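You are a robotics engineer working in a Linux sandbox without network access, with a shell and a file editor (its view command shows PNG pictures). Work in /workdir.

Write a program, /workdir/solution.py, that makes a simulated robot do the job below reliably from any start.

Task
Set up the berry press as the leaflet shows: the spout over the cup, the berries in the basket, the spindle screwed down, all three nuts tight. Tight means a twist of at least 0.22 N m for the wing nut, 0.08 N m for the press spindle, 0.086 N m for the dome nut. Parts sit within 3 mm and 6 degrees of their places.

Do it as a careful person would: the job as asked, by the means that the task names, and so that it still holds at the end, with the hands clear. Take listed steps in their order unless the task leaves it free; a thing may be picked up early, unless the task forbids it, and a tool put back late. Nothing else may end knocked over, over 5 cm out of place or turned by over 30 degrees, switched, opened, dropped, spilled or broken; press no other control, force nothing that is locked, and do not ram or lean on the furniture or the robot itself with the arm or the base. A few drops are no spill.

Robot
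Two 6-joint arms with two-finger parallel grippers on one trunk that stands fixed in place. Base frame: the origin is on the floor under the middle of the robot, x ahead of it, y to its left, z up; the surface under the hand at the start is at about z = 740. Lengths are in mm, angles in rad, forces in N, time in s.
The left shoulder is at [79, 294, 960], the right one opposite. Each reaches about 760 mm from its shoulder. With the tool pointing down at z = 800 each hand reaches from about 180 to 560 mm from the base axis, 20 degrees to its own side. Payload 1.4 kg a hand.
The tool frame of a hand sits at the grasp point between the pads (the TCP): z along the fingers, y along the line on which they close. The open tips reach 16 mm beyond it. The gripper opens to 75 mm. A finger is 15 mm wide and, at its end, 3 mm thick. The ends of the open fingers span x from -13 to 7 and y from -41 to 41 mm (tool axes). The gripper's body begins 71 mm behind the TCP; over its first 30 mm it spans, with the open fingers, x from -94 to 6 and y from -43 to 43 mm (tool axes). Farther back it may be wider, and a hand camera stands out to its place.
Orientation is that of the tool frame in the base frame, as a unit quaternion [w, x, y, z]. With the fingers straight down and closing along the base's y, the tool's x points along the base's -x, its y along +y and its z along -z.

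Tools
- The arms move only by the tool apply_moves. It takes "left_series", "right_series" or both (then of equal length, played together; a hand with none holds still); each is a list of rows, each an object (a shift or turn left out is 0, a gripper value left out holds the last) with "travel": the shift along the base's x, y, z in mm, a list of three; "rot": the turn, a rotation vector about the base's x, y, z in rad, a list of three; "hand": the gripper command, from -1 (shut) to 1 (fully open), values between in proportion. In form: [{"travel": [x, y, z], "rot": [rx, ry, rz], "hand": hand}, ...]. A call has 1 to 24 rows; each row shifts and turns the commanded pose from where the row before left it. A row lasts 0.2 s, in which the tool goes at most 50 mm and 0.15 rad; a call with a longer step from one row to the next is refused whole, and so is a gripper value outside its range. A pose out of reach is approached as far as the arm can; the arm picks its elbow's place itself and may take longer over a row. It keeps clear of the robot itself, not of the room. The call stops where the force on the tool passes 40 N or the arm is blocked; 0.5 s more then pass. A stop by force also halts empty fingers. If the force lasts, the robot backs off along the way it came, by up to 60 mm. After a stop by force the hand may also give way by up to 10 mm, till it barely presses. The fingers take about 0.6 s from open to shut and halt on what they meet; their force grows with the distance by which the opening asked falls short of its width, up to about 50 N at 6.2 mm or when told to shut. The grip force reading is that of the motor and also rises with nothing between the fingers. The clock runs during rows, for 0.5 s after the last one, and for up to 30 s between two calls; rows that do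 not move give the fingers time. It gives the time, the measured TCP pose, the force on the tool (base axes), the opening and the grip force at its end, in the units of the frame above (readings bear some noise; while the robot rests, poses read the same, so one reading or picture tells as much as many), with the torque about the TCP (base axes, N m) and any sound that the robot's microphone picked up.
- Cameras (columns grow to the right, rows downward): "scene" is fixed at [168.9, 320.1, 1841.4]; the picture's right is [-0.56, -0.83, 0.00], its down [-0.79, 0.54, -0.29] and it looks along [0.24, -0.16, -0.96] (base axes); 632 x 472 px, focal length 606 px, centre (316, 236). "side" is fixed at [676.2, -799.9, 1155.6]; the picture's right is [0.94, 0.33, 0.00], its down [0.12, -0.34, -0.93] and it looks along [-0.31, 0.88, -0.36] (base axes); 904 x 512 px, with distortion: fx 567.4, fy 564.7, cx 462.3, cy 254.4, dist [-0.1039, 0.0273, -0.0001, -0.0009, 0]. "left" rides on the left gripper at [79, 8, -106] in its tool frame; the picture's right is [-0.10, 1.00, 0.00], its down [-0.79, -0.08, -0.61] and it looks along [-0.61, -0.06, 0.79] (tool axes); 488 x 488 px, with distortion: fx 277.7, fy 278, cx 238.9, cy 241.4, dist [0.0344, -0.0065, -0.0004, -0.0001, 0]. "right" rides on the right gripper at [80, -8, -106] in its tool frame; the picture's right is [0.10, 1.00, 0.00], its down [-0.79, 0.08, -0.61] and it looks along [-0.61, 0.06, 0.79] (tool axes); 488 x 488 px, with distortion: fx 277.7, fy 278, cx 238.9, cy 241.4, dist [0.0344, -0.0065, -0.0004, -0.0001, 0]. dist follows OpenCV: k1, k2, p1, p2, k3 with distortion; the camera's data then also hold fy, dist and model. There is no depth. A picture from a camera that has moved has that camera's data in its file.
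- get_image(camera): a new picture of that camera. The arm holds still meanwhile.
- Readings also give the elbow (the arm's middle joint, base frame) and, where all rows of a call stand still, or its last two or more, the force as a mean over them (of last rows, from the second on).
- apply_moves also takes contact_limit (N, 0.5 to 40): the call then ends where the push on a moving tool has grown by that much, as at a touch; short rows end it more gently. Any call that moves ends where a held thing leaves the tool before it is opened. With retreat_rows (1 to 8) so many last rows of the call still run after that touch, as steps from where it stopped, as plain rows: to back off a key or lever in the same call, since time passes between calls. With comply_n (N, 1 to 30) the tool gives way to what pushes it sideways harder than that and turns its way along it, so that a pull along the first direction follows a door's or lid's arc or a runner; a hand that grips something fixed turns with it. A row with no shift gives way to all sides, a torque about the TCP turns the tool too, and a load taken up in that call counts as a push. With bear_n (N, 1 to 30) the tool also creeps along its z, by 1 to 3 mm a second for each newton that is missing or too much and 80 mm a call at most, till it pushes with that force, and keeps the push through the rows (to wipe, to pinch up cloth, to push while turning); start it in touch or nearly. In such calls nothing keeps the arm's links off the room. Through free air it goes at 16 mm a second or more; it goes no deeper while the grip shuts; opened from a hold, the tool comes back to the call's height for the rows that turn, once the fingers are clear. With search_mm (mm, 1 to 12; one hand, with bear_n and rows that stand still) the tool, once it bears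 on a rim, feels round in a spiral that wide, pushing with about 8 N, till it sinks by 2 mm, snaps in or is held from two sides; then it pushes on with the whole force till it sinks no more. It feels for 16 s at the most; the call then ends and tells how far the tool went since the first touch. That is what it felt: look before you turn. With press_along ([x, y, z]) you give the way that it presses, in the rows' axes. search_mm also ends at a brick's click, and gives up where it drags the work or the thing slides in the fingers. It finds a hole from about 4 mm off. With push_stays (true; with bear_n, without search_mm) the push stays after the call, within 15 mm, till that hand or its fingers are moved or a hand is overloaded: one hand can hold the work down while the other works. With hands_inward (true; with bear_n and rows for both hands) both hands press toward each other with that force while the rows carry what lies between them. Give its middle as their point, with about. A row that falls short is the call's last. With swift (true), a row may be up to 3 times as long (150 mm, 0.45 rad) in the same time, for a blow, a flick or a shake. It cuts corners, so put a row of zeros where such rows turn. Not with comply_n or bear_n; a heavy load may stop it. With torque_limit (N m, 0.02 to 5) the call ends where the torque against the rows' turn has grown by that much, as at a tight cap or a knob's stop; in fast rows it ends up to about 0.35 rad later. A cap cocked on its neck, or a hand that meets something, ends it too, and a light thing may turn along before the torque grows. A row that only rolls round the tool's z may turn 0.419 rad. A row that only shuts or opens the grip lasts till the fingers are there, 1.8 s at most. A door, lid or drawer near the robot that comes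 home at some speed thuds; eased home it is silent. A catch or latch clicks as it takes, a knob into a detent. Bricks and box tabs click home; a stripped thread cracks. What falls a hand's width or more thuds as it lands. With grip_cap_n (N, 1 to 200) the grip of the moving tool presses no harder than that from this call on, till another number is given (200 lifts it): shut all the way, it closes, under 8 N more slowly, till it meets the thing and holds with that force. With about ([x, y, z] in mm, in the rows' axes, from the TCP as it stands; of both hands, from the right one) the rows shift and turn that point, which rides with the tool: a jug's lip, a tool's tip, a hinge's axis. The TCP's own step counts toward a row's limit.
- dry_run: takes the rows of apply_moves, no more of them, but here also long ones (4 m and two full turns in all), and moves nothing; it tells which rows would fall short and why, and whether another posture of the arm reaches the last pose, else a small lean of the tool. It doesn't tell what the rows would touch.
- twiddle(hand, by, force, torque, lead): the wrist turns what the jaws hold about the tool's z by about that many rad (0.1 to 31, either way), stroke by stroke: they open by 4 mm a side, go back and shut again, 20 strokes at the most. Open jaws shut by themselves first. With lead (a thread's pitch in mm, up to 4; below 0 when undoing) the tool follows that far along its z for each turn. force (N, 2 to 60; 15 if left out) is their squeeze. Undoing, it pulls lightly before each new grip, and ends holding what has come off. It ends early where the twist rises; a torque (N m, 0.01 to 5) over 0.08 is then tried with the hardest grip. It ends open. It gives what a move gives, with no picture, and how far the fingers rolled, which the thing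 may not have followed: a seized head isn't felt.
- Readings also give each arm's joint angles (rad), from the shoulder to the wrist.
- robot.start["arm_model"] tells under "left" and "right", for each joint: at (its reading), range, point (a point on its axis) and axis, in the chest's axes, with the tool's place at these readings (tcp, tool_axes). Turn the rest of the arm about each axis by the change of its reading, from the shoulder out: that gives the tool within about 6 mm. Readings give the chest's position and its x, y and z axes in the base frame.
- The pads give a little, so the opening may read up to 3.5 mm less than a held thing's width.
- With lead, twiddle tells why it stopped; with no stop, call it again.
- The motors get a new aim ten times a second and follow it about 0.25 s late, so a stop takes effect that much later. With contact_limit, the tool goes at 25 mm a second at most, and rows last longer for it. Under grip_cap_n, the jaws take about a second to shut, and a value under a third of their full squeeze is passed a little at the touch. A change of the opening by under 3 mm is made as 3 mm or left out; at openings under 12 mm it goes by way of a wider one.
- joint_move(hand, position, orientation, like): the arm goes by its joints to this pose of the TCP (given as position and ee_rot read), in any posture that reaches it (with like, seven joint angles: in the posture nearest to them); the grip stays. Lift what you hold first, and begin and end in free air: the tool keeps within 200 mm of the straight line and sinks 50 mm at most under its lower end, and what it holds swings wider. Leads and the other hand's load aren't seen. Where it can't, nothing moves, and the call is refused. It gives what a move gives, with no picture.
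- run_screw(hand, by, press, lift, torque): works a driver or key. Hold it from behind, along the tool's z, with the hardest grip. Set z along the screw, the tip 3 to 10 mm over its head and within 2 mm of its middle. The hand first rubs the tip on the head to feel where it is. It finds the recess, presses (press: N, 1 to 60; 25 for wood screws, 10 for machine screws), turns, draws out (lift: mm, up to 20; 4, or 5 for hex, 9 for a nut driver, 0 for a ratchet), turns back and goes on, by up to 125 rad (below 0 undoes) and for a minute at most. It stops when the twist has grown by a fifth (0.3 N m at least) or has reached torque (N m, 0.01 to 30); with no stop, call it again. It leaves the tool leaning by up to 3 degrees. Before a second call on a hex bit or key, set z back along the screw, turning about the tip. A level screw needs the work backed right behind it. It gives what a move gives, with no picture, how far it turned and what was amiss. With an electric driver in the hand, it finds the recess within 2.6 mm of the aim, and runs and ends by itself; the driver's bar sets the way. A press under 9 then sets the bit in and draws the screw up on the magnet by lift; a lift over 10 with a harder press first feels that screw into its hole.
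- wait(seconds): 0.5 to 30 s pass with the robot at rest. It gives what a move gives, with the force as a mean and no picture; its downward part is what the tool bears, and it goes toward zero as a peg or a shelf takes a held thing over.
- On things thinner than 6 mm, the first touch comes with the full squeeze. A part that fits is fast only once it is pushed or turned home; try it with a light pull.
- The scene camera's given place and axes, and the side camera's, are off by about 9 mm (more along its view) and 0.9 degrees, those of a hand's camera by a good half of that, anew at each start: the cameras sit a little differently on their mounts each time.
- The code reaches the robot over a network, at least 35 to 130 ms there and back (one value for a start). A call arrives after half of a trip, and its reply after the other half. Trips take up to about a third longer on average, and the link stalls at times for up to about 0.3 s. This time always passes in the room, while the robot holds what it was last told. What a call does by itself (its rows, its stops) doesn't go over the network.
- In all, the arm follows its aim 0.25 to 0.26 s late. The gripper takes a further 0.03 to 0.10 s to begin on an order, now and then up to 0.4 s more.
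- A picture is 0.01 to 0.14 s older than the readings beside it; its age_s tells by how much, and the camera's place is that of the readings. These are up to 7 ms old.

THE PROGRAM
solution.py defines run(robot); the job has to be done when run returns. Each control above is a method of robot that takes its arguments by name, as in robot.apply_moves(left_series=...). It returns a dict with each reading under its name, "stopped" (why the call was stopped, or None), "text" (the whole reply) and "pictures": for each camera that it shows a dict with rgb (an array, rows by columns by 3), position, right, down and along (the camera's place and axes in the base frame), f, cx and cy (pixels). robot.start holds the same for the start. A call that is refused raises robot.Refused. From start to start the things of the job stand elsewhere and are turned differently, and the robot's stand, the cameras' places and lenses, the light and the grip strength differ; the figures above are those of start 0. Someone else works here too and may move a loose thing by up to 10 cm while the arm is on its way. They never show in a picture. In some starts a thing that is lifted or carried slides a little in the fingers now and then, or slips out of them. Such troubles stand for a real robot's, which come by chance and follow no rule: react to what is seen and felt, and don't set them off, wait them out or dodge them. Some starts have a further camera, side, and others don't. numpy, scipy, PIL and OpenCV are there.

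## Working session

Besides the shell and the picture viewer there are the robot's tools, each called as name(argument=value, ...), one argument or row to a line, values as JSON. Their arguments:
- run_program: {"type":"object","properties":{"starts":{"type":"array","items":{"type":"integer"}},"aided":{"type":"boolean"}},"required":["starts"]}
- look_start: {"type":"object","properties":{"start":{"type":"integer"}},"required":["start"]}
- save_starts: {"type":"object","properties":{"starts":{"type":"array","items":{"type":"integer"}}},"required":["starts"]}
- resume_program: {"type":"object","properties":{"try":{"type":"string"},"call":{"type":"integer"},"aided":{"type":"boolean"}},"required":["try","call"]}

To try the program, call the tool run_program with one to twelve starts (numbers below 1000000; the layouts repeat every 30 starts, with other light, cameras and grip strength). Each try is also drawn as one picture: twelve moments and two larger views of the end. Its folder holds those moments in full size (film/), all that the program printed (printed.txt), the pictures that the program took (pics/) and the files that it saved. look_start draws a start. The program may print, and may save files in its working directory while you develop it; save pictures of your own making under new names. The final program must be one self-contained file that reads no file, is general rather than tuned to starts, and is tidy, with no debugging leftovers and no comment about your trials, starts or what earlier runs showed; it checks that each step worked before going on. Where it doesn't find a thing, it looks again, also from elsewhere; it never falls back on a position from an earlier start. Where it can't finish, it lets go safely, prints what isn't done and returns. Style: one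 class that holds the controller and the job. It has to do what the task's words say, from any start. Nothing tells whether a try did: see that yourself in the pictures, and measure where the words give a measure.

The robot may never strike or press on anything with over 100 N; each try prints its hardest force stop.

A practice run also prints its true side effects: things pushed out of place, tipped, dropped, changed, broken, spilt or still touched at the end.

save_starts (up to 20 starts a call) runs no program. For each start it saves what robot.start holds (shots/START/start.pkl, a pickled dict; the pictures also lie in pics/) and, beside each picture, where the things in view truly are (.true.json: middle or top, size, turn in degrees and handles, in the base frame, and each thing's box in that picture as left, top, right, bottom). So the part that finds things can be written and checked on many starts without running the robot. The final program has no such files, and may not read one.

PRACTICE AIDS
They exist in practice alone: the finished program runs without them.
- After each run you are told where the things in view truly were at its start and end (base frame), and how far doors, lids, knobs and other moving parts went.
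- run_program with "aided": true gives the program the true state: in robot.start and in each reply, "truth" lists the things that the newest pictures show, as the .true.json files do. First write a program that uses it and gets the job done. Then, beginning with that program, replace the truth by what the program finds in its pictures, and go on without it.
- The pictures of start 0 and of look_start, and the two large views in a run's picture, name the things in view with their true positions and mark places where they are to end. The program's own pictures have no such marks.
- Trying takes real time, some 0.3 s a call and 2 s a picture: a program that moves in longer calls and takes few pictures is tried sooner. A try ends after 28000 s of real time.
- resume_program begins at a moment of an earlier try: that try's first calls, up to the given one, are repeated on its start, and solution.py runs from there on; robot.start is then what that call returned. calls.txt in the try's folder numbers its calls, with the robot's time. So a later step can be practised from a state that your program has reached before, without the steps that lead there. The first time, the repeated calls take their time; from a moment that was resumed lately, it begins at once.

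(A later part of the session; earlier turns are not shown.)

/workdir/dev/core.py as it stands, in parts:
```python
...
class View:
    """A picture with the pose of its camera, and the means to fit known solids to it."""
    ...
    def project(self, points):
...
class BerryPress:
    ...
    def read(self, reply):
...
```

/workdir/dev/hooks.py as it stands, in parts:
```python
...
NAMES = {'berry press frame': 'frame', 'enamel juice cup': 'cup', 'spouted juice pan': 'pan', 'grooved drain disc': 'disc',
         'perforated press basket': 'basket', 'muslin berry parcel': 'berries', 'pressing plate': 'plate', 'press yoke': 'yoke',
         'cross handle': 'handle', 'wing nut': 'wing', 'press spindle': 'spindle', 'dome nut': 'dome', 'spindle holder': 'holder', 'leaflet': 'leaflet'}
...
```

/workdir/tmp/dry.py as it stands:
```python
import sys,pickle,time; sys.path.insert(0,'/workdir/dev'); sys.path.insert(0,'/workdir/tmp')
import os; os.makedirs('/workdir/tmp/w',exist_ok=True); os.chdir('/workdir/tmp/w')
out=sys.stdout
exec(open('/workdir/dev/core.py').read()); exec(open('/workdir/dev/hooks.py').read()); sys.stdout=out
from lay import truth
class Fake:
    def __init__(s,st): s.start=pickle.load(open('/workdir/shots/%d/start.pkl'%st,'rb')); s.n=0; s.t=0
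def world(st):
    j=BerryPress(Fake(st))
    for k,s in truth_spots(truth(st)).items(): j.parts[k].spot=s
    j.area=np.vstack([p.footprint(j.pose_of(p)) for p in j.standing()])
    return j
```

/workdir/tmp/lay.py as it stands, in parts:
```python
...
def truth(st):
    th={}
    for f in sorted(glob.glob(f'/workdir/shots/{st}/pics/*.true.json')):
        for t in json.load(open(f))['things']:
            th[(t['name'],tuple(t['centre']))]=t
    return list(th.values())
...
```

```bash
cd /workdir && cat src/p9_drag.py src/pb_job.py dev/hooks.py dev/t_a.py dev/build.py dev/ovs.py tmp/lay.py
```

```text
    # ------------------------------------------------------------ bringing the frame within reach

    def shortfall(self, spots):
        """How far a frame at each of these spots stands beyond where the hands can screw on it."""
        along = np.stack([np.cos(spots[..., 2]), np.sin(spots[..., 2])], -1)
        points = spots[..., None, :2] + along[..., None, :] * [[-POST_X], [0], [POST_X]]
        distances = np.min([norm(points - arm.base[:2], axis=-1) for arm in self.arms], 0)
        return (distances - (437, 475, 437)).max(-1)

    @staticmethod
    def towed(spot, post, heading, length):
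        """The spots of a frame whose post at this x is drawn so far this way: it follows like a trailer."""
        hitch = np.array([post, 15.0])
        bend = wrap(spot[2] + np.arctan2(hitch[1], hitch[0]) - heading)
        yaw = spot[2] - bend + 2 * np.arctan(np.tan(bend / 2) * np.exp(-length / 170))
        x = spot[0] + post * (np.cos(spot[2]) - np.cos(yaw)) + length * np.cos(heading)
        y = spot[1] + post * (np.sin(spot[2]) - np.sin(yaw)) + length * np.sin(heading)
        return np.where(np.abs(bend)[..., None] < 115 * DEG, np.stack([x, y, yaw], -1), np.nan)

    @staticmethod
    def post_hold(arm, point):
        return pinch(np.array([point[0], point[1], TABLE + 108]), arm.bearing(point), 40 * DEG, 9)

    def plan_pulls(self):
        """The cheapest series of pulls that brings the frame within reach, and the parts in its way."""
        loose = [part for part in self.standing([self.frame]) if part.seat is None]
        outlines = [part.footprint(self.pose_of(part)) for part in loose]
        rims, firsts = np.vstack(outlines) @ (1, 1j), np.cumsum([0, *map(len, outlines[:-1])])
        prices = np.array([3 if part.grip else 1e3 for part in loose])
        plate, feet = np.array(BASE_PLATE), np.array([80, -80, 40j, -55j])
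        headings, lengths = np.meshgrid(np.arange(0, 2 * PI, 12 * DEG), np.arange(0, 261, 20.0), indexing="ij")
        beam, best = [(0.0, self.frame.spot, np.zeros(len(loose), bool), [])], (np.inf,)
        for _ in range(3):
            options = []
            for (cost, spot, cleared, pulls), post in product(beam, (-POST_X, POST_X)):
                spots = self.towed(spot, post, headings, lengths)
                middle, turn = spots[..., :2] @ (1, 1j), np.exp(1j * spots[..., 2])
                gaps = np.minimum.reduceat(outside(plate, planar((rims - middle[..., None]) * turn[..., None].conj())), firsts, -1)
                struck = cleared | np.logical_or.accumulate(gaps < np.minimum(gaps[:, :1] - 2, 8 + lengths[..., None] / 10), 1)
                brink = outside(self.area, planar(middle[..., None] + turn[..., None] * feet)).max(-1)
                rear = (middle[..., None] + turn[..., None] * (plate @ (1, 1j))).real.min(-1) - STAND[0]
                able = (brink < np.maximum(brink[:, :1], -2)) & (rear > np.minimum(rear[:, :1] - 1, 45))
                able[:, 0] = True
                shortfall = self.shortfall(spots)
                costs = cost + 1.5 + lengths / 80 + (struck & ~cleared) @ prices
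                for arm in self.arms:
                    way = np.abs(middle + turn * post - complex(*arm.base[:2]))
                    within = np.logical_and.accumulate(able & (way > 260) & (way < 615), 1) & (lengths > 30)
                    hopes = np.where(within, costs + np.maximum(shortfall + 25, 0) / 12, np.inf)
                    for i, k in enumerate(hopes.argmin(1)):
                        pull = Pull(arm, post, headings[i, k], lengths[i, k], spots[i, :k + 1])
                        options.append((hopes[i, k], shortfall[i, k], costs[i, k], spots[i, k], struck[i, k], pulls + [pull]))
            beam = []
            for hope, shortfall, *state in sorted(options, key=lambda option: option[0]):
                if hope > 500 or len(beam) == 25:
                    break
                if self.can_pull(state[3][-1]):
                    beam.append(state)
                    if shortfall < -8 and hope < best[0]:
                        best = hope, state[3], [part for part, hit in zip(loose, state[2]) if hit]
        if len(best) == 1:
            raise Trouble("the frame cannot be brought within reach")
        return best[1:]

    def can_pull(self, pull):
        """Whether the hand and the arm have room at both ends of a pull."""
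        for spot in pull.spots[[0, -1]]:
            frame = flat(*spot)
            tool = self.post_hold(pull.arm, apply(frame, (pull.post, 0, 0)))
            seated = [part for part in self.standing() if part.seat is not None]
            extra = [(self.frame, frame)] + [(part, frame @ part.seat) for part in seated]
            balls = np.vstack([moved_balls(tool, hand_balls(40)), pull.arm.chain(pull.arm.solve(tool))[1]])
            if pull.arm.slack(tool) < 0.05 or self.clearance(balls, [self.frame, *seated], extra).min() < 4:
                return False
        return True

    def draw(self, pull):
        """Takes the frame by a post, eases its weight and draws it along."""
        arm, way, length = pull.arm, rot_z(pull.heading)[:, 0], min(pull.length, 140)
        self.make_way(arm)
        self.travel(arm, shifted(self.post_hold(arm, apply(self.pose_of(self.frame), (pull.post, 0, 0))), 50 * UP), 44)
        post = apply(self.look_at_press(arm)[1], (pull.post, 0, 0))
        start = self.post_hold(arm, post)
        self.land(arm, start, self.straight(arm, arm.tool(), shifted(start, 14 * UP), 15), 4)
        self.fingers(arm, 0)
        force, done = 10 * UP, 0.0
        while 9 < arm.gap < 18 and done < length - 6 and norm(force[:2]) < 24:
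            goal = self.post_hold(arm, post + min(done + 15, length + 4) * way)
            self.lean_on(arm, arm.solve(goal), force)
            miss = offset(goal, arm.tool())[:3] * (1, 1, 0)
            force = force + 0.12 * miss + 0.18 * (miss @ way) * way
            done = offset(self.post_hold(arm, post + done * way), arm.tool())[:3] @ -way + done
            print("   draw %.0f" % done, force, miss, self.force(arm))
        for _ in range(2):
            self.lean_on(arm, arm.q, 0)
        self.fingers(arm, 44)
        self.frame.spot = self.towed(self.frame.spot, pull.post, pull.heading, done)
        self.unsettle(self.frame, 12, 0.15)
        self.slide(arm, shifted(arm.tool(), 50 * UP))
        self.look_at_press(arm)
        if done < 15:
            raise Trouble("the frame does not follow")

    def lean_on(self, arm, q, force):
        """Eases the commands over to those that hold the readings q with this force."""
        if self.send(arm, np.linspace(arm.inverse(arm.command), q + arm.push(q, force), 4)[1:]):
            raise Trouble("the %s arm was stopped: %s" % (arm.name, self.reply["stopped"]))

    def bring_frame(self):
        """Draws the frame within reach, after setting aside what lies in its way."""
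        for _ in range(16):
            if self.shortfall(self.frame.spot) < 0:
                return
            pulls, in_way = self.plan_pulls()
            print("PULLS", self.frame.spot, [(p.arm.name, p.post, round(p.heading / DEG), p.length) for p in pulls], [p.name for p in in_way])
            if in_way:
                rim = self.frame.footprint(pose()) * 1.2 @ (1, 1j)
                self.set_aside(in_way[0], [planar(pull.spots[:, :2] @ [[1], [1j]] + np.exp(1j * pull.spots[:, 2:]) * rim).reshape(-1, 2)
                                           for pull in pulls])
            else:
                self.draw(pulls[0])
        raise Trouble("the frame is still out of reach")

    # ------------------------------------------------------------ the steps

    def mount(self, part):
        """Does the leaflet's step for one part, and checks it."""
        step = part.step
        if part.name == "yoke" or not self.parts["yoke"].seat is not None and min(
                costs.min() for costs, _ in self.end_holds(part).values()) > 3.4:
            self.bring_frame()
        arm, yaw = self.fetch(part)
        grasp = inv(arm.load_pose)
        if part.kind in THREADS:
            yaw = self.room_to_catch(arm, yaw)
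        for _ in range(3):
            self.work_in(arm, yaw)
            yaw = yaw_of(inv(self.pose_of(self.frame)) @ self.pose_of(part))
            grasp, seat = inv(arm.load_pose), self.seat_for(part) @ pose(rot_z(yaw))
            self.let_go(arm, 9 if part.kind not in THREADS else 14, 40)
            part.seat = shifted(seat, step.release * UP) if part.kind in THREADS else seat
            if part.kind in THREADS:
                return self.screw_down(part)
            miss = np.zeros(5) if part.kind == "berries" else self.inspect(arm, part)
            if miss is None:
                raise Trouble("the %s is not seen in its place" % part.name)
            if norm(miss[:2]) < step.play + 1.2 and miss[2] < 2.5 and np.abs(miss[3:]).max() < 4 * DEG:
                part.seat = pose(seat[:3, :3], (*part.seat[:2, 3], seat[2, 3]))
                return
            T = self.pose_of(self.frame) @ pose(rot_z(yaw_of(part.seat)), part.seat[:3, 3])
            self.fingers(arm, part.grip.open)
            self.land(arm, T @ grasp, self.straight(arm, arm.tool(), shifted(T @ grasp, 14 * UP), 15))
            self.pick_up(arm, part, part.grip, T, grasp)
            yaw = np.round(yaw * part.turns / (2 * PI)) * 2 * PI / part.turns
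        raise Trouble("the %s does not sit right" % part.name)

    def recover(self, part):
        """Frees the hands after trouble, and finds out where the part is."""
        for arm in self.arms:
            arm.command = arm.forward(arm.q)
            self.resync(arm)
            if arm.load is not None and not arm.grip.fits(arm.gap):
                print("LOST", arm.load.name, arm.gap, arm.tool()[:3, 3])
                arm.load.spot, arm.load = np.array([*self.pose_of(arm.load)[:2, 3], 0]), None
            if arm.load is not None:
                raise Trouble("still holding")
            self.fingers(arm, min(arm.gap + 20, 75))
            self.slide(arm, shifted(arm.tool(), 25 * UP))
        if part.seat is None:
            self.find_again(part)

import sys, pickle, time, os, traceback
ORDER = list(STEPS)
np.set_printoptions(precision=2, suppress=True, linewidth=200)
sys.stdout = open('out.txt', 'w', buffering=1)
NAMES = {'berry press frame': 'frame', 'enamel juice cup': 'cup', 'spouted juice pan': 'pan', 'grooved drain disc': 'disc',
         'perforated press basket': 'basket', 'muslin berry parcel': 'berries', 'pressing plate': 'plate', 'press yoke': 'yoke',
         'cross handle': 'handle', 'wing nut': 'wing', 'press spindle': 'spindle', 'dome nut': 'dome', 'spindle holder': 'holder', 'leaflet': 'leaflet'}
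def truth_spots(things):
    out = {}
    for t in things:
        k = NAMES.get(t['name'], t['name']); c = np.array(t['centre']); R = rot_z(t['yaw'] * DEG)
        if k == 'wing': k = 'wing 2' if 'wing 1' in out else 'wing 1'
        p = c + R @ [0, {'frame': 34, 'pan': 16}.get(k, 0), 0]
        out[k] = np.array([p[0], p[1], (t['yaw'] - 90 * (k == 'spindle')) * DEG])
    return out
class Counting:
    def __init__(s, robot): s.r = robot; s.n = 0; s.start = robot.start; s.Refused = robot.Refused; s.log = []; s.truth = robot.start.get('truth'); s.t = 0
    def __getattr__(s, k):
        f = getattr(s.r, k)
        def g(**kw):
            r = f(**kw); s.n += 1
            if 'truth' in r and r['truth']: s.truth = r['truth']
            s.t = r.get('time_s', s.t)
            if r.get('stopped'): print('   !! call', s.n, k, 'stopped:', r['stopped'])
            snd = [l for l in r.get('text', '').split('\n') if 'sound' in l or 'heard' in l]
            if snd: print('   !! call', s.n, snd)
            return r
        return g
def overlay(view, items, name, sc=2):
    im = cv2.resize(view.rgb[:, :, ::-1], None, fx=sc, fy=sc, interpolation=cv2.INTER_CUBIC)
    for px, col in zip(items, [(0, 255, 0), (255, 255, 0), (255, 0, 255), (0, 255, 255)] * 5):
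        for u, v in px:
            cv2.circle(im, (int(((u + .5) * sc - .5) * 16), int(((v + .5) * sc - .5) * 16)), 9, col, -1, cv2.LINE_AA, 4)
    os.makedirs('ov', exist_ok=True); cv2.imwrite('ov/%s.jpg' % name, im, [1, 88])
def show(x): return np.r_[x[:3], np.array(x[3:]) / DEG].round(2)
def _true_rel(j, part, T):
    if not j.robot.truth or part.spot is not None: return ''
    th = [t for t in j.robot.truth if NAMES.get(t['name']) == part.kind]; F = truth_spots(j.robot.truth).get('frame')
    if not th or F is None or getattr(j, '_seen', None) is None: return ''
    mid = {'pan': (0, -16, 10)}.get(part.kind, (0, 0, part.points[:, 2].max() / 2))
    mine = apply(inv(j._seen) @ T, mid); t = min(th, key=lambda t: norm(apply(inv(flat(*F)), t['centre']) - mine))
    return 'ERR %s tilt %s' % (j._seen[:3, :3] @ (mine - apply(inv(flat(F[0], F[1], F[2] + wrap(yaw_of(j._seen) - F[2]).clip(-0.009, 0.009))), t['centre'])), t['tilt'])
_lap = BerryPress.look_at_press
def _lap2(j, arm, name=None):
    j._seen = None; v, j._seen = _lap(j, arm, name); return v, j._seen
BerryPress.look_at_press = _lap2
def _note(j, view, part, T, others, share, x, chi):
    if not hasattr(view, 'tag'): view.tag = '%04d' % j.robot.n; view.items = []
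    view.items.append(view.samples(part.solids, T, others)[1]); overlay(view, view.items, view.tag)
    print('   see', view.tag, part.name, 'share %.2f chi %.1f' % (share, chi), show(x), _true_rel(j, part, T))
    os.makedirs('fits', exist_ok=True)
    with open('fits/%s.pkl' % view.tag, 'ab') as f:
        pickle.dump(dict(part=part.name, T=T, cam=view.T, share=share, tools=[(a.name, a.tool(), a.gap, a.load and a.load.name) for a in j.arms],
                         others={p.name: j.pose_of(p) for p in j.parts.values()}, seated=[p.name for p in j.parts.values() if p.seat is not None]), f)
BerryPress.note = _note
def save_state(j, name, **extra):
    d = {k: v for k, v in vars(j).items() if not callable(v) and k not in ('robot', 'reply', 'parts', 'arms', 'left', 'right', 'frame')}
    parts = {k: {a: v for a, v in vars(p).items() if a not in ('solids', 'grip', 'grips', 'cloud', 'grasps', 'size', 'points', 'step', 'enough')} for k, p in j.parts.items()}
    class P(pickle.Pickler):
        def persistent_id(s, o): return o.name if isinstance(o, (Arm, Part)) else [(p.name, p.grips.index(o)) for p in j.parts.values() if o in p.grips][0] if isinstance(o, Grip) else None
    os.makedirs('ck', exist_ok=True)
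    with open('ck/%s.pkl' % name, 'wb') as f: P(f).dump((d, [dict(vars(a)) for a in j.arms], parts, extra, j.robot.n))
    print('CHECKPOINT', name, 'call', j.robot.n, 't', j.robot.t)
def load_state(j, run, name):
    import glob
    class U(pickle.Unpickler):
        def persistent_load(s, k): return j.parts[k[0]].grips[k[1]] if isinstance(k, tuple) else j.left if k == 'left' else j.right if k == 'right' else j.parts[k]
    d, arms, parts, extra, n = U(open(sorted(glob.glob('/workdir/runs/%s*/ck/%s.pkl' % (run, name)))[0], 'rb')).load()
    vars(j).update(d); j.robot.n = n
    for a, v in zip(j.arms, arms): vars(a).update(v)
    for k, v in parts.items(): vars(j.parts[k]).update({a: b for a, b in v.items() if a != 'grip'})
    return extra
def true_of(j, *names, cam='scene'):
    j.robot.get_image(camera=cam)
    for t in j.robot.truth:
        if NAMES.get(t['name']) in names: print('   TRUE', {k: v for k, v in t.items() if k not in ('box', 'size')})
def aided_start(j):
    things = list(j.robot.start['truth'])
    for a in sorted(j.arms, key=lambda a: -a.side * a.tool()[1, 3]): j.travel(a, j.home(a))
    for cam in ('scene', 'left', 'right'):
        j.robot.get_image(camera=cam)
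        things += [t for t in j.robot.truth if not any(t['name'] == u['name'] and norm(np.subtract(t['centre'], u['centre'])) < 5 for u in things)]
    print('unseen', [k for k in j.parts if k not in truth_spots(things)])
    for k, s in truth_spots(things).items():
        p = j.parts[k]; p.spot = s + np.r_[np.random.normal(0, 4, 2), 0]; j.unsettle(p, 8, 0.04 if k == 'frame' else 1.3 if k == 'spindle' else 0.1)
    j.area = np.vstack([p.footprint(j.pose_of(p)) for p in j.standing()])
    for arm in j.arms:
        pics = [(j.robot.start['pictures'][arm.name], 75)]; m = arm.mount
        j.fingers(arm, 30); pics.append((j.robot.get_image(camera=arm.name)['pictures'][arm.name], 30)); j.fingers(arm, 75)
        print('mount', j.fit_mount(arm, pics), show(offset(arm.mount, m)))
def _find_again(j, part):
    for a in j.arms: j.travel(a, j.home(a))
    j.robot.get_image(camera='scene')
    c = [s for k, s in truth_spots(j.robot.truth).items() if k.split()[0] == part.kind]
    if c: part.spot = min(c, key=lambda s: norm(s[:2] - part.spot[:2])); print('   MOVED', part.name, part.spot)
    j.unsettle(part, 8, 0.1)
if not hasattr(BerryPress, 'find_again'): BerryPress.find_again = _find_again

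def tr(j, arm, name):
    j.robot.get_image(camera=arm.name)
    P = j.pose_of(j.parts[name])
    print('      believed', P[:3, 3], 'lean %.1f' % (lean_of(P) / DEG), [(t['centre'], t['yaw'], t['tilt'], t['foot_top_z']) for t in j.robot.truth if NAMES.get(t['name']) == name.split()[0]])
def calibrate(j):
    F = j.frame
    for arm in j.arms:
        j.make_way(arm); p = j.pose_of(F)[:3, 3]; b = arm.bearing(p)
        for r, t, h in ((60, 15, 0), (90, 15, 45), (90, 15, -45)):
            d = min(arm.distance(p) - r, 390)
            T = pose(aim(b + h * DEG, t * DEG), arm.base + d * rot_z(b)[:, 0] + 15 * UP)
            if arm.slack(T) < 0.02: print('no reach'); continue
            j.travel(arm, T); j.sight(arm, j.look(arm), F)
        print(arm.errors / DEG, F.spot)
def steps(j, names):
    for name in names:
        part = j.parts[name]
        for attempt in range(4):
            try:
                j.mount(part); break
            except Trouble as t:
                print('TROUBLE', t, 'call', j.robot.n); j.recover(part)
        else:
            print('GAVE UP', name); return
        save_state(j, name + '_done')
    for a in j.arms: j.travel(a, j.home(a))
    print('ALL DONE')
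def run(robot):
    robot = Counting(robot); j = BerryPress(robot)
    try:
        aided_start(j)
        calibrate(j)
        save_state(j, 'cal')
        steps(j, ORDER)
    except Exception:
        print('CRASH', traceback.format_exc())
import glob,sys
src=''.join(open(f).read() for f in sorted(glob.glob('/workdir/src/p*.py')))
open('/workdir/dev/core.py','w').write(src)
if len(sys.argv)>1 and sys.argv[1]=='final':
    open('/workdir/solution.py','w').write(src)
elif len(sys.argv)>1:
    open('/workdir/solution.py','w').write(src+'\n'+open('/workdir/dev/hooks.py').read()+'\n'+open(sys.argv[1]).read())
import sys,cv2,numpy as np,glob
# usage: ovs.py run tags... [crop=y0,y1,x0,x1] [cols=n] [sc=]
a=sys.argv[1:]; o=dict(x.split('=') for x in a if '=' in x); a=[x for x in a if '=' not in x]
run=glob.glob('/workdir/runs/%s*'%a[0])[0]; crop=eval(o.get('crop','0,976,0,976')); cols=int(o.get('cols',2)); sc=float(o.get('sc',1))
ims=[]
for t in a[1:]:
    if t[0]=='r':
        im=cv2.imread(sorted(glob.glob(run+'/pics/%03d_*.png'%int(t[1:])))[0]); im=cv2.resize(im,None,fx=2,fy=2,interpolation=cv2.INTER_CUBIC)
    else: im=cv2.imread(run+'/ov/%04d.jpg'%int(t))
    im=cv2.resize(im[crop[0]:crop[1],crop[2]:crop[3]],None,fx=sc,fy=sc,interpolation=cv2.INTER_AREA if sc<1 else cv2.INTER_CUBIC)
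    cv2.putText(im,t,(5,20),0,0.7,(255,255,255),2); ims.append(im)
while len(ims)%cols: ims.append(np.zeros_like(ims[0]))
cv2.imwrite('/workdir/tmp/a.jpg',np.vstack([np.hstack(ims[i:i+cols]) for i in range(0,len(ims),cols)]),[1,88])
import pickle, json, numpy as np, glob, cv2
def truth(st):
    th={}
    for f in sorted(glob.glob(f'/workdir/shots/{st}/pics/*.true.json')):
        for t in json.load(open(f))['things']:
            th[(t['name'],tuple(t['centre']))]=t
    return list(th.values())
if __name__=='__main__':
  ims=[]
  for st in range(30):
    im=np.full((230,380,3),255,np.uint8)
    P=lambda x,y:(int(190-y*0.23),int(215-x*0.23))
    for sy in (300,-300):
        cv2.circle(im,P(60,sy),3,(0,0,0),-1)
        cv2.circle(im,P(60,sy),int(0.23*560),(200,200,200),1)
    for t in truth(st):
        c=t['centre'];s=t['size'];a=np.radians(t['yaw'])
        if 'press spindle' in t['name']: s=[74,26]
        R=np.array([[np.cos(a),-np.sin(a)],[np.sin(a),np.cos(a)]])
        pts=np.array([P(*(R@np.array([i*s[0]/2,j*s[1]/2])+c[:2])) for i,j in((1,1),(1,-1),(-1,-1),(-1,1))])
        cv2.polylines(im,[pts],True,(0,0,200) if 'frame' in t['name'] else (100,100,100))
        ab={'berry press frame':'F','cross handle':'H','dome nut':'dn','enamel juice cup':'cup','grooved drain disc':'dis','leaflet':'L','muslin berry parcel':'ber','perforated press basket':'bas','press spindle':'sp','press yoke':'Y','pressing plate':'pl','spindle holder':'hol','spouted juice pan':'pan','wing nut':'w'}.get(t['name'],t['name'])
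        cv2.putText(im,ab,P(*c[:2]),0,0.35,(200,0,0),1)
        if ab=='F': cv2.line(im,P(*c[:2]),P(*(R@np.array([0,-100])+c[:2])),(0,0,200))
    cv2.putText(im,str(st),(5,20),0,0.6,(0,0,0),2)
    cv2.rectangle(im,(0,0),(379,229),(0,0,0))
    ims.append(im)
  cv2.imwrite('/workdir/tmp/lay.png',np.vstack([np.hstack(ims[i*5:i*5+5]) for i in range(6)]))
```

```bash
cd /workdir && cat tmp/rect.py && python3 tmp/lay.py && ls shots/0 shots/0/pics && cat shots/0/pics/000_scene.true.json | head -c 3500
```

```text
exec(open('/workdir/tmp/dry.py').read())
ims=[]
sts=[int(a) for a in sys.argv[1:]]
for st in sts:
    j=world(st); v=View(j.robot.start['pictures']['scene'])
    xs=np.arange(1100,-200,-3.);ys=np.arange(900,-900,-3.)
    P=np.stack([*np.meshgrid(xs,ys,indexing='ij'),np.full((len(xs),len(ys)),740.)],-1)
    im=cv2.remap(v.rgb[:,:,::-1],v.project(P).astype(np.float32),None,cv2.INTER_LINEAR)
    Q=lambda p:np.int32(np.c_[(900-p[:,1])/3,(1100-p[:,0])/3])
    cv2.polylines(im,[Q(j.area[ConvexHull(j.area).vertices])],True,(0,255,0))
    for a in j.arms: cv2.circle(im,tuple(Q(a.base[None])[0]),3,(0,0,255),-1)
    cv2.putText(im,str(st),(5,20),0,0.7,(255,255,255),2)
    ims.append(im)
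cv2.imwrite('/workdir/tmp/a.jpg',np.vstack([np.hstack(ims[i:i+3]) for i in range(0,len(ims),3)]))
shots/0:
pics
start.pkl

shots/0/pics:
000_left.json
000_left.png
000_left.true.json
000_right.json
000_right.png
000_right.true.json
000_scene.json
000_scene.png
000_scene.true.json
000_side.json
000_side.png
000_side.true.json
{"time_s": 0.0, "things": [{"name": "berry press frame", "centre": [458.0, 109.0, 830.0], "size": [210.0, 188.0, 181.0], "yaw": -70.0, "tilt": 0, "foot_top_z": [740.0, 921.0], "box": [240, 137, 362, 266]}, {"name": "enamel juice cup", "centre": [258.0, 281.0, 757.0], "size": [48.0, 46.0, 34.0], "yaw": 73.0, "tilt": 0, "foot_top_z": [740.0, 774.0], "box": [279, 346, 298, 374]}, {"name": "spouted juice pan", "centre": [501.0, 332.0, 750.0], "size": [100.0, 132.0, 20.0], "yaw": 98.0, "tilt": 0, "foot_top_z": [740.0, 760.0], "box": [169, 237, 229, 300]}, {"name": "grooved drain disc", "centre": [366.0, 301.0, 745.0], "size": [53.0, 53.0, 10.0], "yaw": -105.0, "tilt": 0, "foot_top_z": [740.0, 750.0], "box": [235, 303, 265, 333]}, {"name": "perforated press basket", "centre": [539.0, 494.0, 774.0], "size": [60.0, 60.0, 68.0], "yaw": 32.0, "tilt": 0, "foot_top_z": [740.0, 808.0], "box": [80, 276, 126, 317]}, {"name": "muslin berry parcel", "centre": [426.0, 480.0, 761.0], "size": [48.0, 47.0, 42.0], "yaw": -101.0, "tilt": 0, "foot_top_z": [740.0, 782.0], "box": [129, 332, 160, 360]}, {"name": "pressing plate", "centre": [277.0, 123.0, 756.0], "size": [53.0, 53.0, 32.0], "yaw": 58.0, "tilt": 0, "foot_top_z": [740.0, 772.0], "box": [345, 288, 374, 317]}, {"name": "press yoke", "centre": [358.0, -275.0, 750.0], "size": [188.0, 24.0, 21.0], "yaw": 174.0, "tilt": 0, "foot_top_z": [740.0, 761.0], "box": [494, 155, 533, 197]}, {"name": "cross handle", "centre": [319.0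, -159.0, 745.0], "size": [78.0, 78.0, 11.0], "yaw": 169.0, "tilt": 0, "foot_top_z": [740.0, 751.0], "box": [447, 183, 485, 219]}, {"name": "wing nut", "centre": [378.0, -60.0, 750.0], "size": [40.0, 18.0, 21.0], "yaw": -11.0, "tilt": 0, "foot_top_z": [740.0, 761.0], "box": [401, 193, 413, 213]}, {"name": "wing nut", "centre": [517.0, -146.0, 750.0], "size": [40.0, 18.0, 21.0], "yaw": 66.0, "tilt": 0, "foot_top_z": [740.0, 761.0], "box": [389, 121, 409, 133]}, {"name": "press spindle", "centre": [555.0, -243.0, 751.0], "size": [26.0, 26.0, 74.0], "yaw": -57.0, "tilt": 82, "foot_top_z": [731.0, 772.0], "box": [408, 80, 442, 94]}, {"name": "dome nut", "centre": [359.0, -394.0, 750.0], "size": [19.0, 19.0, 20.0], "yaw": 3.0, "tilt": 0, "foot_top_z": [740.0, 759.0], "box": [540, 117, 551, 128]}, {"name": "spindle holder", "centre": [445.0, -110.0, 753.0], "size": [56.0, 56.0, 26.0], "yaw": -90.0, "tilt": 0, "foot_top_z": [740.0, 766.0], "box": [391, 147, 422, 179]}, {"name": "leaflet", "centre": [729.0, 320.0, 873.0], "size": [420.0, 193.0, 265.0], "yaw": -90.0, "tilt": 0, "foot_top_z": [740.0, 1005.0], "box": [0, 11, 248, 269]}]}
```

View /workdir/tmp/lay.png

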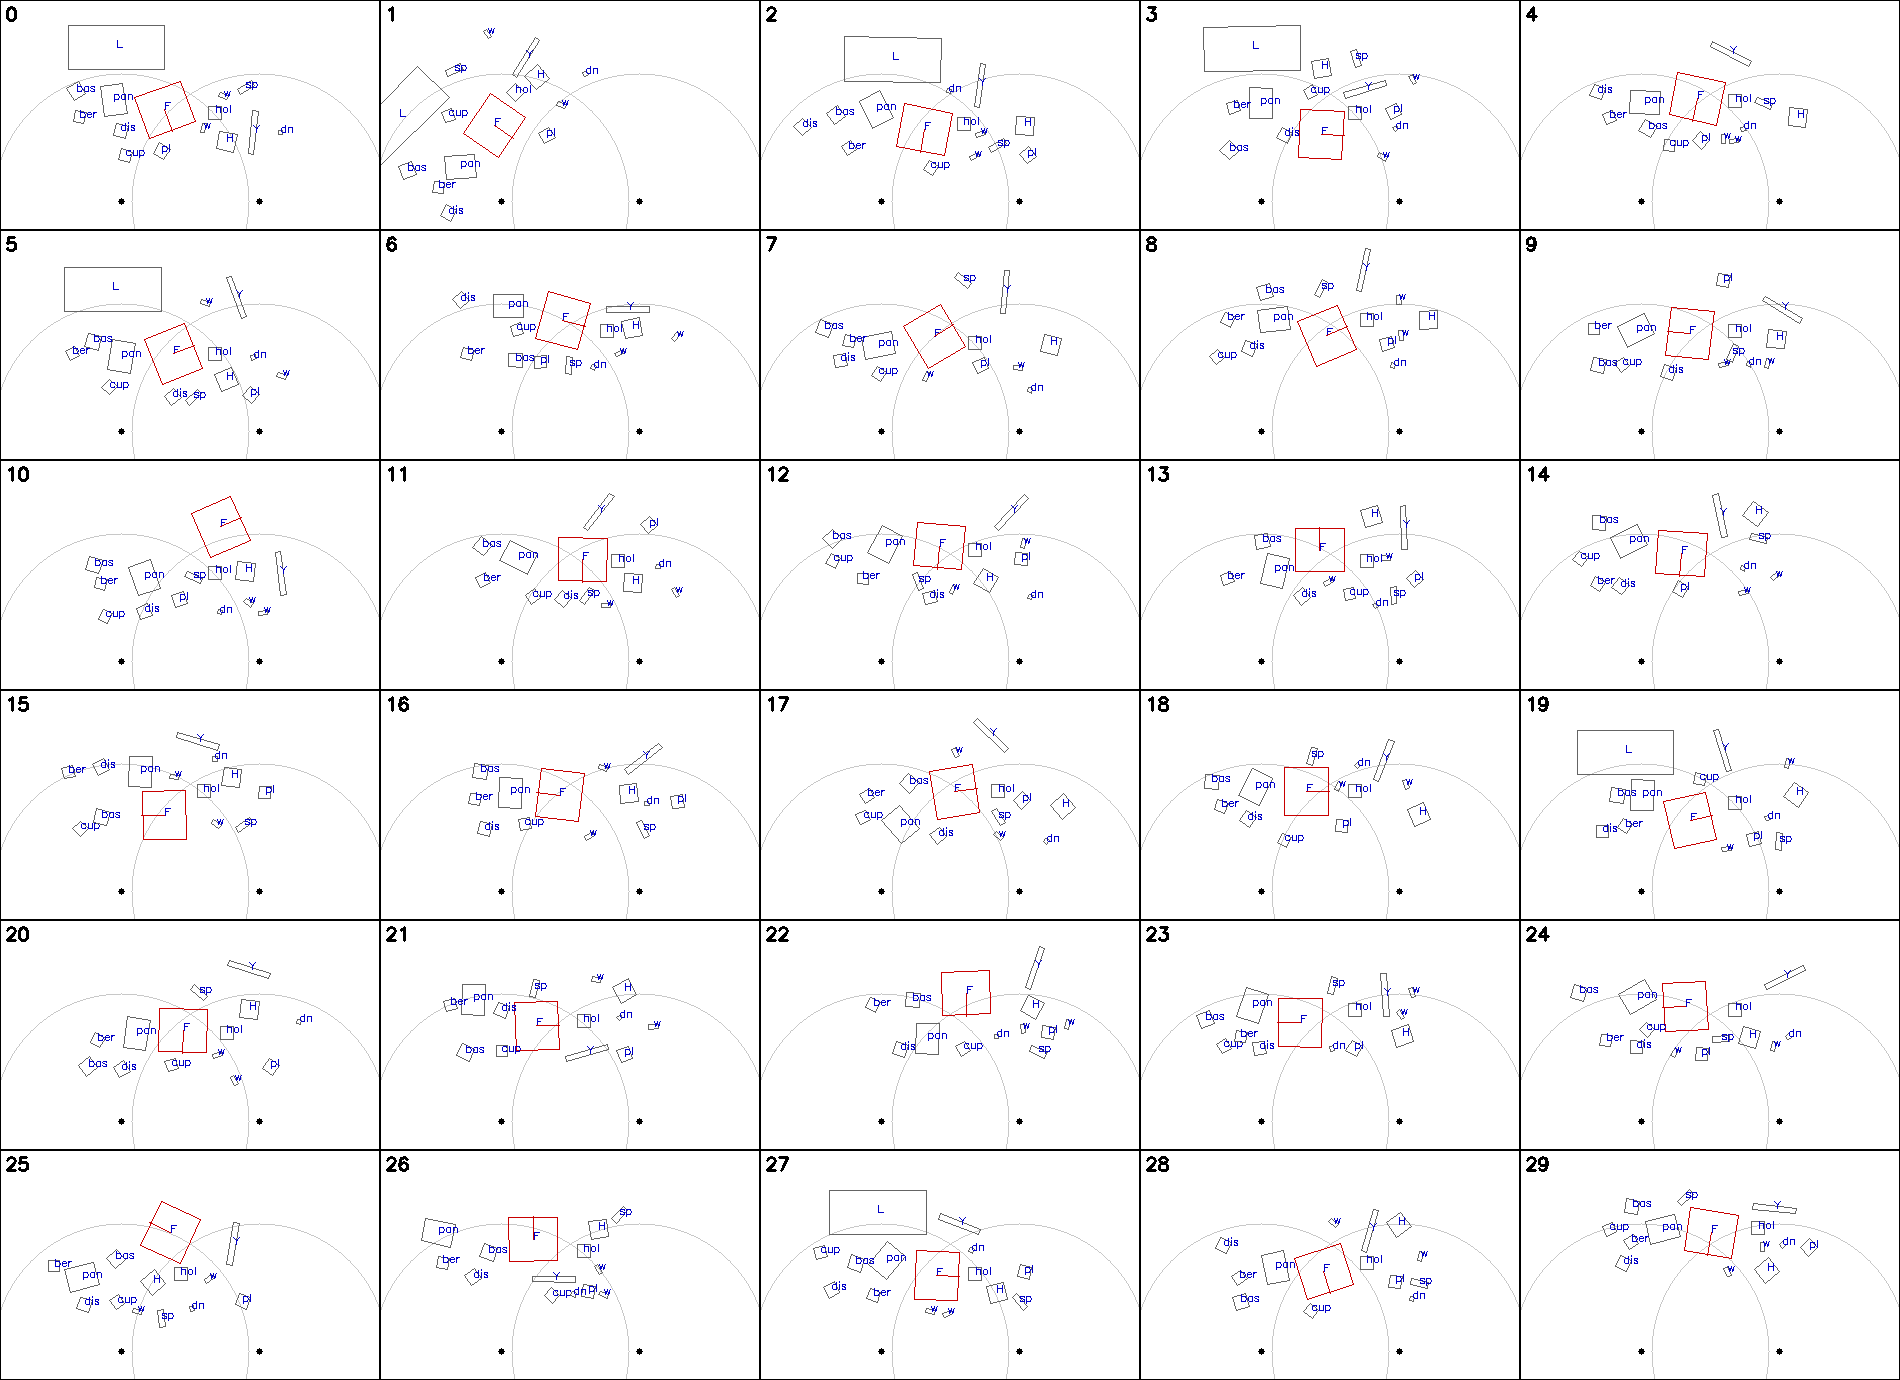

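```bash
cd /workdir && python3 - <<'E'
import cv2,numpy as np
ims=[cv2.imread(f'shots/{s}/pics/000_scene.png') for s in (0,4,7,10,17,22)]
ims=[cv2.resize(i,(632,472)) for i in ims]
cv2.imwrite('tmp/a.jpg',np.vstack([np.hstack(ims[:3]),np.hstack(ims[3:])]),[1,92])
E
cat tmp/dry.py
```

```text
import sys,pickle,time; sys.path.insert(0,'/workdir/dev'); sys.path.insert(0,'/workdir/tmp')
import os; os.makedirs('/workdir/tmp/w',exist_ok=True); os.chdir('/workdir/tmp/w')
out=sys.stdout
exec(open('/workdir/dev/core.py').read()); exec(open('/workdir/dev/hooks.py').read()); sys.stdout=out
from lay import truth
class Fake:
    def __init__(s,st): s.start=pickle.load(open('/workdir/shots/%d/start.pkl'%st,'rb')); s.n=0; s.t=0
def world(st):
    j=BerryPress(Fake(st))
    for k,s in truth_spots(truth(st)).items(): j.parts[k].spot=s
    j.area=np.vstack([p.footprint(j.pose_of(p)) for p in j.standing()])
    return j
```

View /workdir/tmp/a.jpg

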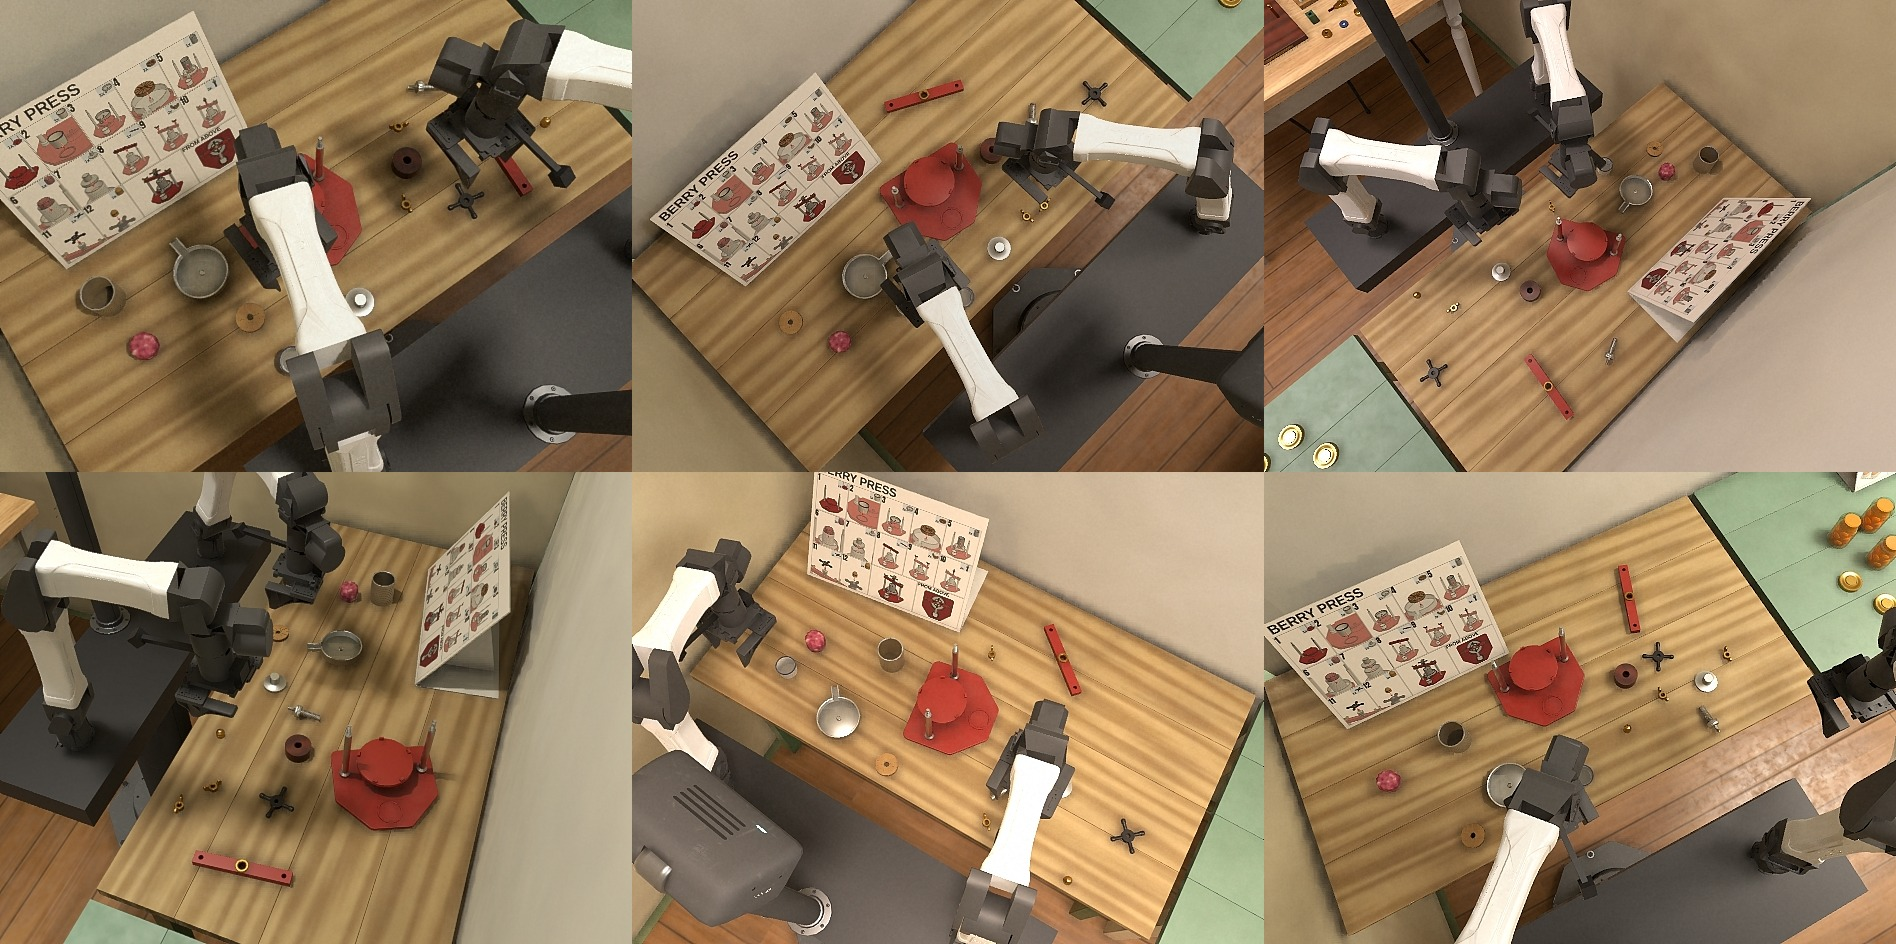

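```bash
cd /workdir
cat > tmp/t1.py <<'E'
exec(open('/workdir/tmp/dry.py').read())
for st in range(30):
    T=truth(st); h=[t for t in T if t['name']=='spindle holder']; l=[t for t in T if t['name']=='leaflet']
    s=pickle.load(open('/workdir/shots/%d/start.pkl'%st,'rb'))
    c=s['pictures']['scene']
    print(st,[(t['centre'][:2],t['yaw']) for t in h+l], sorted(set(t['name'] for t in T)-set(NAMES)), np.round(c['position']), np.round(c['along'],2), round(c['f']), c['rgb'].shape, 'dist' in c)
E
python3 tmp/t1.py
```

```text
0 [([445.0, -110.0], -90.0), ([729.0, 320.0], -90.0)] [] [ 169.  320. 1841.] [ 0.24 -0.16 -0.96] 606 (472, 632, 3) False
1 [([534.0, 237.0], -45.0), ([430.0, 742.0], -45.0)] [] [ 363.  510. 2293.] [-0.04 -0.19 -0.98] 489 (472, 632, 3) False
2 [([395.0, -60.0], -90.0), ([675.0, 249.0], -91.0)] [] [ -44.  212. 1884.] [ 0.38 -0.01 -0.93] 518 (472, 632, 3) False
3 [([445.0, -110.0], -90.0), ([723.0, 338.0], -89.0)] [] [ 178.  149. 1844.] [ 0.24 -0.07 -0.97] 512 (472, 632, 3) False
4 [([495.0, -110.0], -90.0)] [] [ 278.  248. 2207.] [ 0.1  -0.1  -0.99] 648 (472, 632, 3) False
5 [([395.0, -110.0], -90.0), ([675.0, 336.0], -90.0)] [] [ 397.  159. 1883.] [-0.02 -0.13 -0.99] 355 (472, 632, 3) False
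6 [([495.0, -160.0], -90.0)] [] [  48.  342. 2194.] [ 0.29 -0.23 -0.93] 648 (472, 632, 3) False
7 [([445.0, -110.0], -90.0)] [] [ 665. -153. 1881.] [-0.22  0.21 -0.95] 407 (472, 632, 3) False
8 [([545.0, -160.0], -90.0)] [] [ 698. -296. 1837.] [-0.14  0.31 -0.94] 401 (472, 632, 3) False
9 [([495.0, -110.0], -90.0)] [] [ 163.  380. 1832.] [ 0.23 -0.27 -0.93] 488 (472, 632, 3) False
10 [([445.0, -110.0], -90.0)] [] [ 724. -813. 1855.] [-0.21  0.59 -0.78] 628 (472, 632, 3) False
11 [([495.0, -210.0], -90.0)] [] [ 600.  -44. 1830.] [-0.16  0.06 -0.98] 475 (472, 632, 3) False
12 [([545.0, -110.0], -90.0)] [] [ 168.  152. 1911.] [ 0.24 -0.08 -0.97] 574 (472, 632, 3) False
13 [([495.0, -160.0], -90.0)] [] [ 149.  212. 1831.] [ 0.27 -0.13 -0.95] 567 (472, 632, 3) False
14 [] [] [  40. -246. 2156.] [ 0.32  0.29 -0.9 ] 648 (472, 632, 3) False
15 [([495.0, -60.0], -90.0)] [] [  27.   16. 1480.] [ 0.5   0.11 -0.86] 309 (472, 632, 3) False
16 [] [] [  19.  -28. 1830.] [ 0.42 -0.   -0.91] 510 (472, 632, 3) False
17 [([495.0, -210.0], -90.0)] [] [  16. -269. 2180.] [ 0.31  0.18 -0.94] 648 (472, 632, 3) False
18 [([495.0, -110.0], -90.0)] [] [ 704.  -26. 2208.] [-0.14  0.08 -0.99] 648 (472, 632, 3) False
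19 [([445.0, -110.0], -90.0), ([664.0, 367.0], -90.0)] [] [ 655. -314. 2186.] [-0.15  0.26 -0.95] 554 (472, 632, 3) False
20 [([445.0, -160.0], -90.0)] [] [   6.   32. 2210.] [ 0.25 -0.02 -0.97] 648 (472, 632, 3) False
21 [([495.0, -60.0], -90.0)] [] [ 162. -107. 1860.] [ 0.31  0.23 -0.92] 571 (472, 632, 3) False
22 [] [] [ 226.   15. 1841.] [ 0.26 -0.13 -0.96] 477 (472, 632, 3) False
23 [([545.0, -110.0], -90.0)] [] [ 191.  301. 1852.] [ 0.27 -0.25 -0.93] 469 (472, 632, 3) False
24 [([545.0, -110.0], -90.0)] [] [ 518.   24. 1984.] [-0.06  0.   -1.  ] 513 (472, 632, 3) False
25 [([395.0, 40.0], -90.0)] [] [  21.   19. 1475.] [ 0.44  0.13 -0.89] 301 (472, 632, 3) False
26 [([495.0, -60.0], -90.0)] [] [ 647.  142. 1897.] [-0.22  0.05 -0.98] 542 (472, 632, 3) False
27 [([395.0, -110.0], -90.0), ([663.0, 314.0], -90.0)] [] [  23.   11. 1476.] [ 0.46  0.07 -0.89] 318 (472, 632, 3) False
28 [([445.0, -160.0], -90.0)] [] [ 146.  190. 1825.] [ 0.28 -0.09 -0.96] 564 (472, 632, 3) False
29 [([595.0, -210.0], -90.0)] [] [ 330.  180. 1842.] [ 0.2  -0.13 -0.97] 354 (472, 632, 3) False
```

```bash
cd /workdir && python3 dev/build.py && cat > tmp/t1.py <<'E'
exec(open('/workdir/tmp/dry.py').read())
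ims=[]
for st in [0,1,5,7,10,17,22,25,29]:
    j=world(st); v=View(j.robot.start['pictures']['scene'])
    xs=np.arange(1100,-100,-4.);ys=np.arange(1000,-900,-4.)
    P=np.stack([*np.meshgrid(xs,ys,indexing='ij'),np.full((len(xs),len(ys)),740.)],-1)
    px=v.project(P).astype(np.float32)
    im=cv2.remap(v.smooth,px,None,cv2.INTER_LINEAR)
    L=np.log(im+10); F=np.stack([L[...,1],L[...,0]-L[...,1],L[...,2]-L[...,1]],-1)
    core=(np.abs(P[...,0]-520)<170)&(np.abs(P[...,1])<400)
    c=F[core]; m=np.median(c,0)
    for _ in range(5): m=c[np.abs(c-m)[:,1:].max(1)<0.1].mean(0)
    print(st,m,c[np.abs(c-m)[:,1:].max(1)<0.1].std(0))
    d=(F-m)*(100,400,300)+128
    ims.append(np.hstack([im[...,::-1],d[...,[2,0,1]]]).clip(0,255).astype(np.uint8))
cv2.imwrite('/workdir/tmp/a.jpg',np.vstack([np.hstack(ims[i:i+2]) for i in range(0,8,2)]))
E
python3 tmp/t1.py
```

```text
0 [ 4.71  0.22 -0.43] [0.29 0.03 0.03]
1 [ 4.92  0.21 -0.36] [0.2  0.05 0.04]
5 [ 4.68  0.25 -0.38] [0.15 0.02 0.02]
7 [ 4.86  0.24 -0.36] [0.21 0.02 0.03]
10 [ 4.75  0.21 -0.43] [0.23 0.02 0.03]
17 [ 5.06  0.26 -0.43] [0.16 0.02 0.03]
22 [ 4.88  0.23 -0.43] [0.18 0.02 0.03]
25 [ 4.79  0.23 -0.43] [0.24 0.03 0.04]
29 [ 4.97  0.26 -0.39] [0.17 0.02 0.03]
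```

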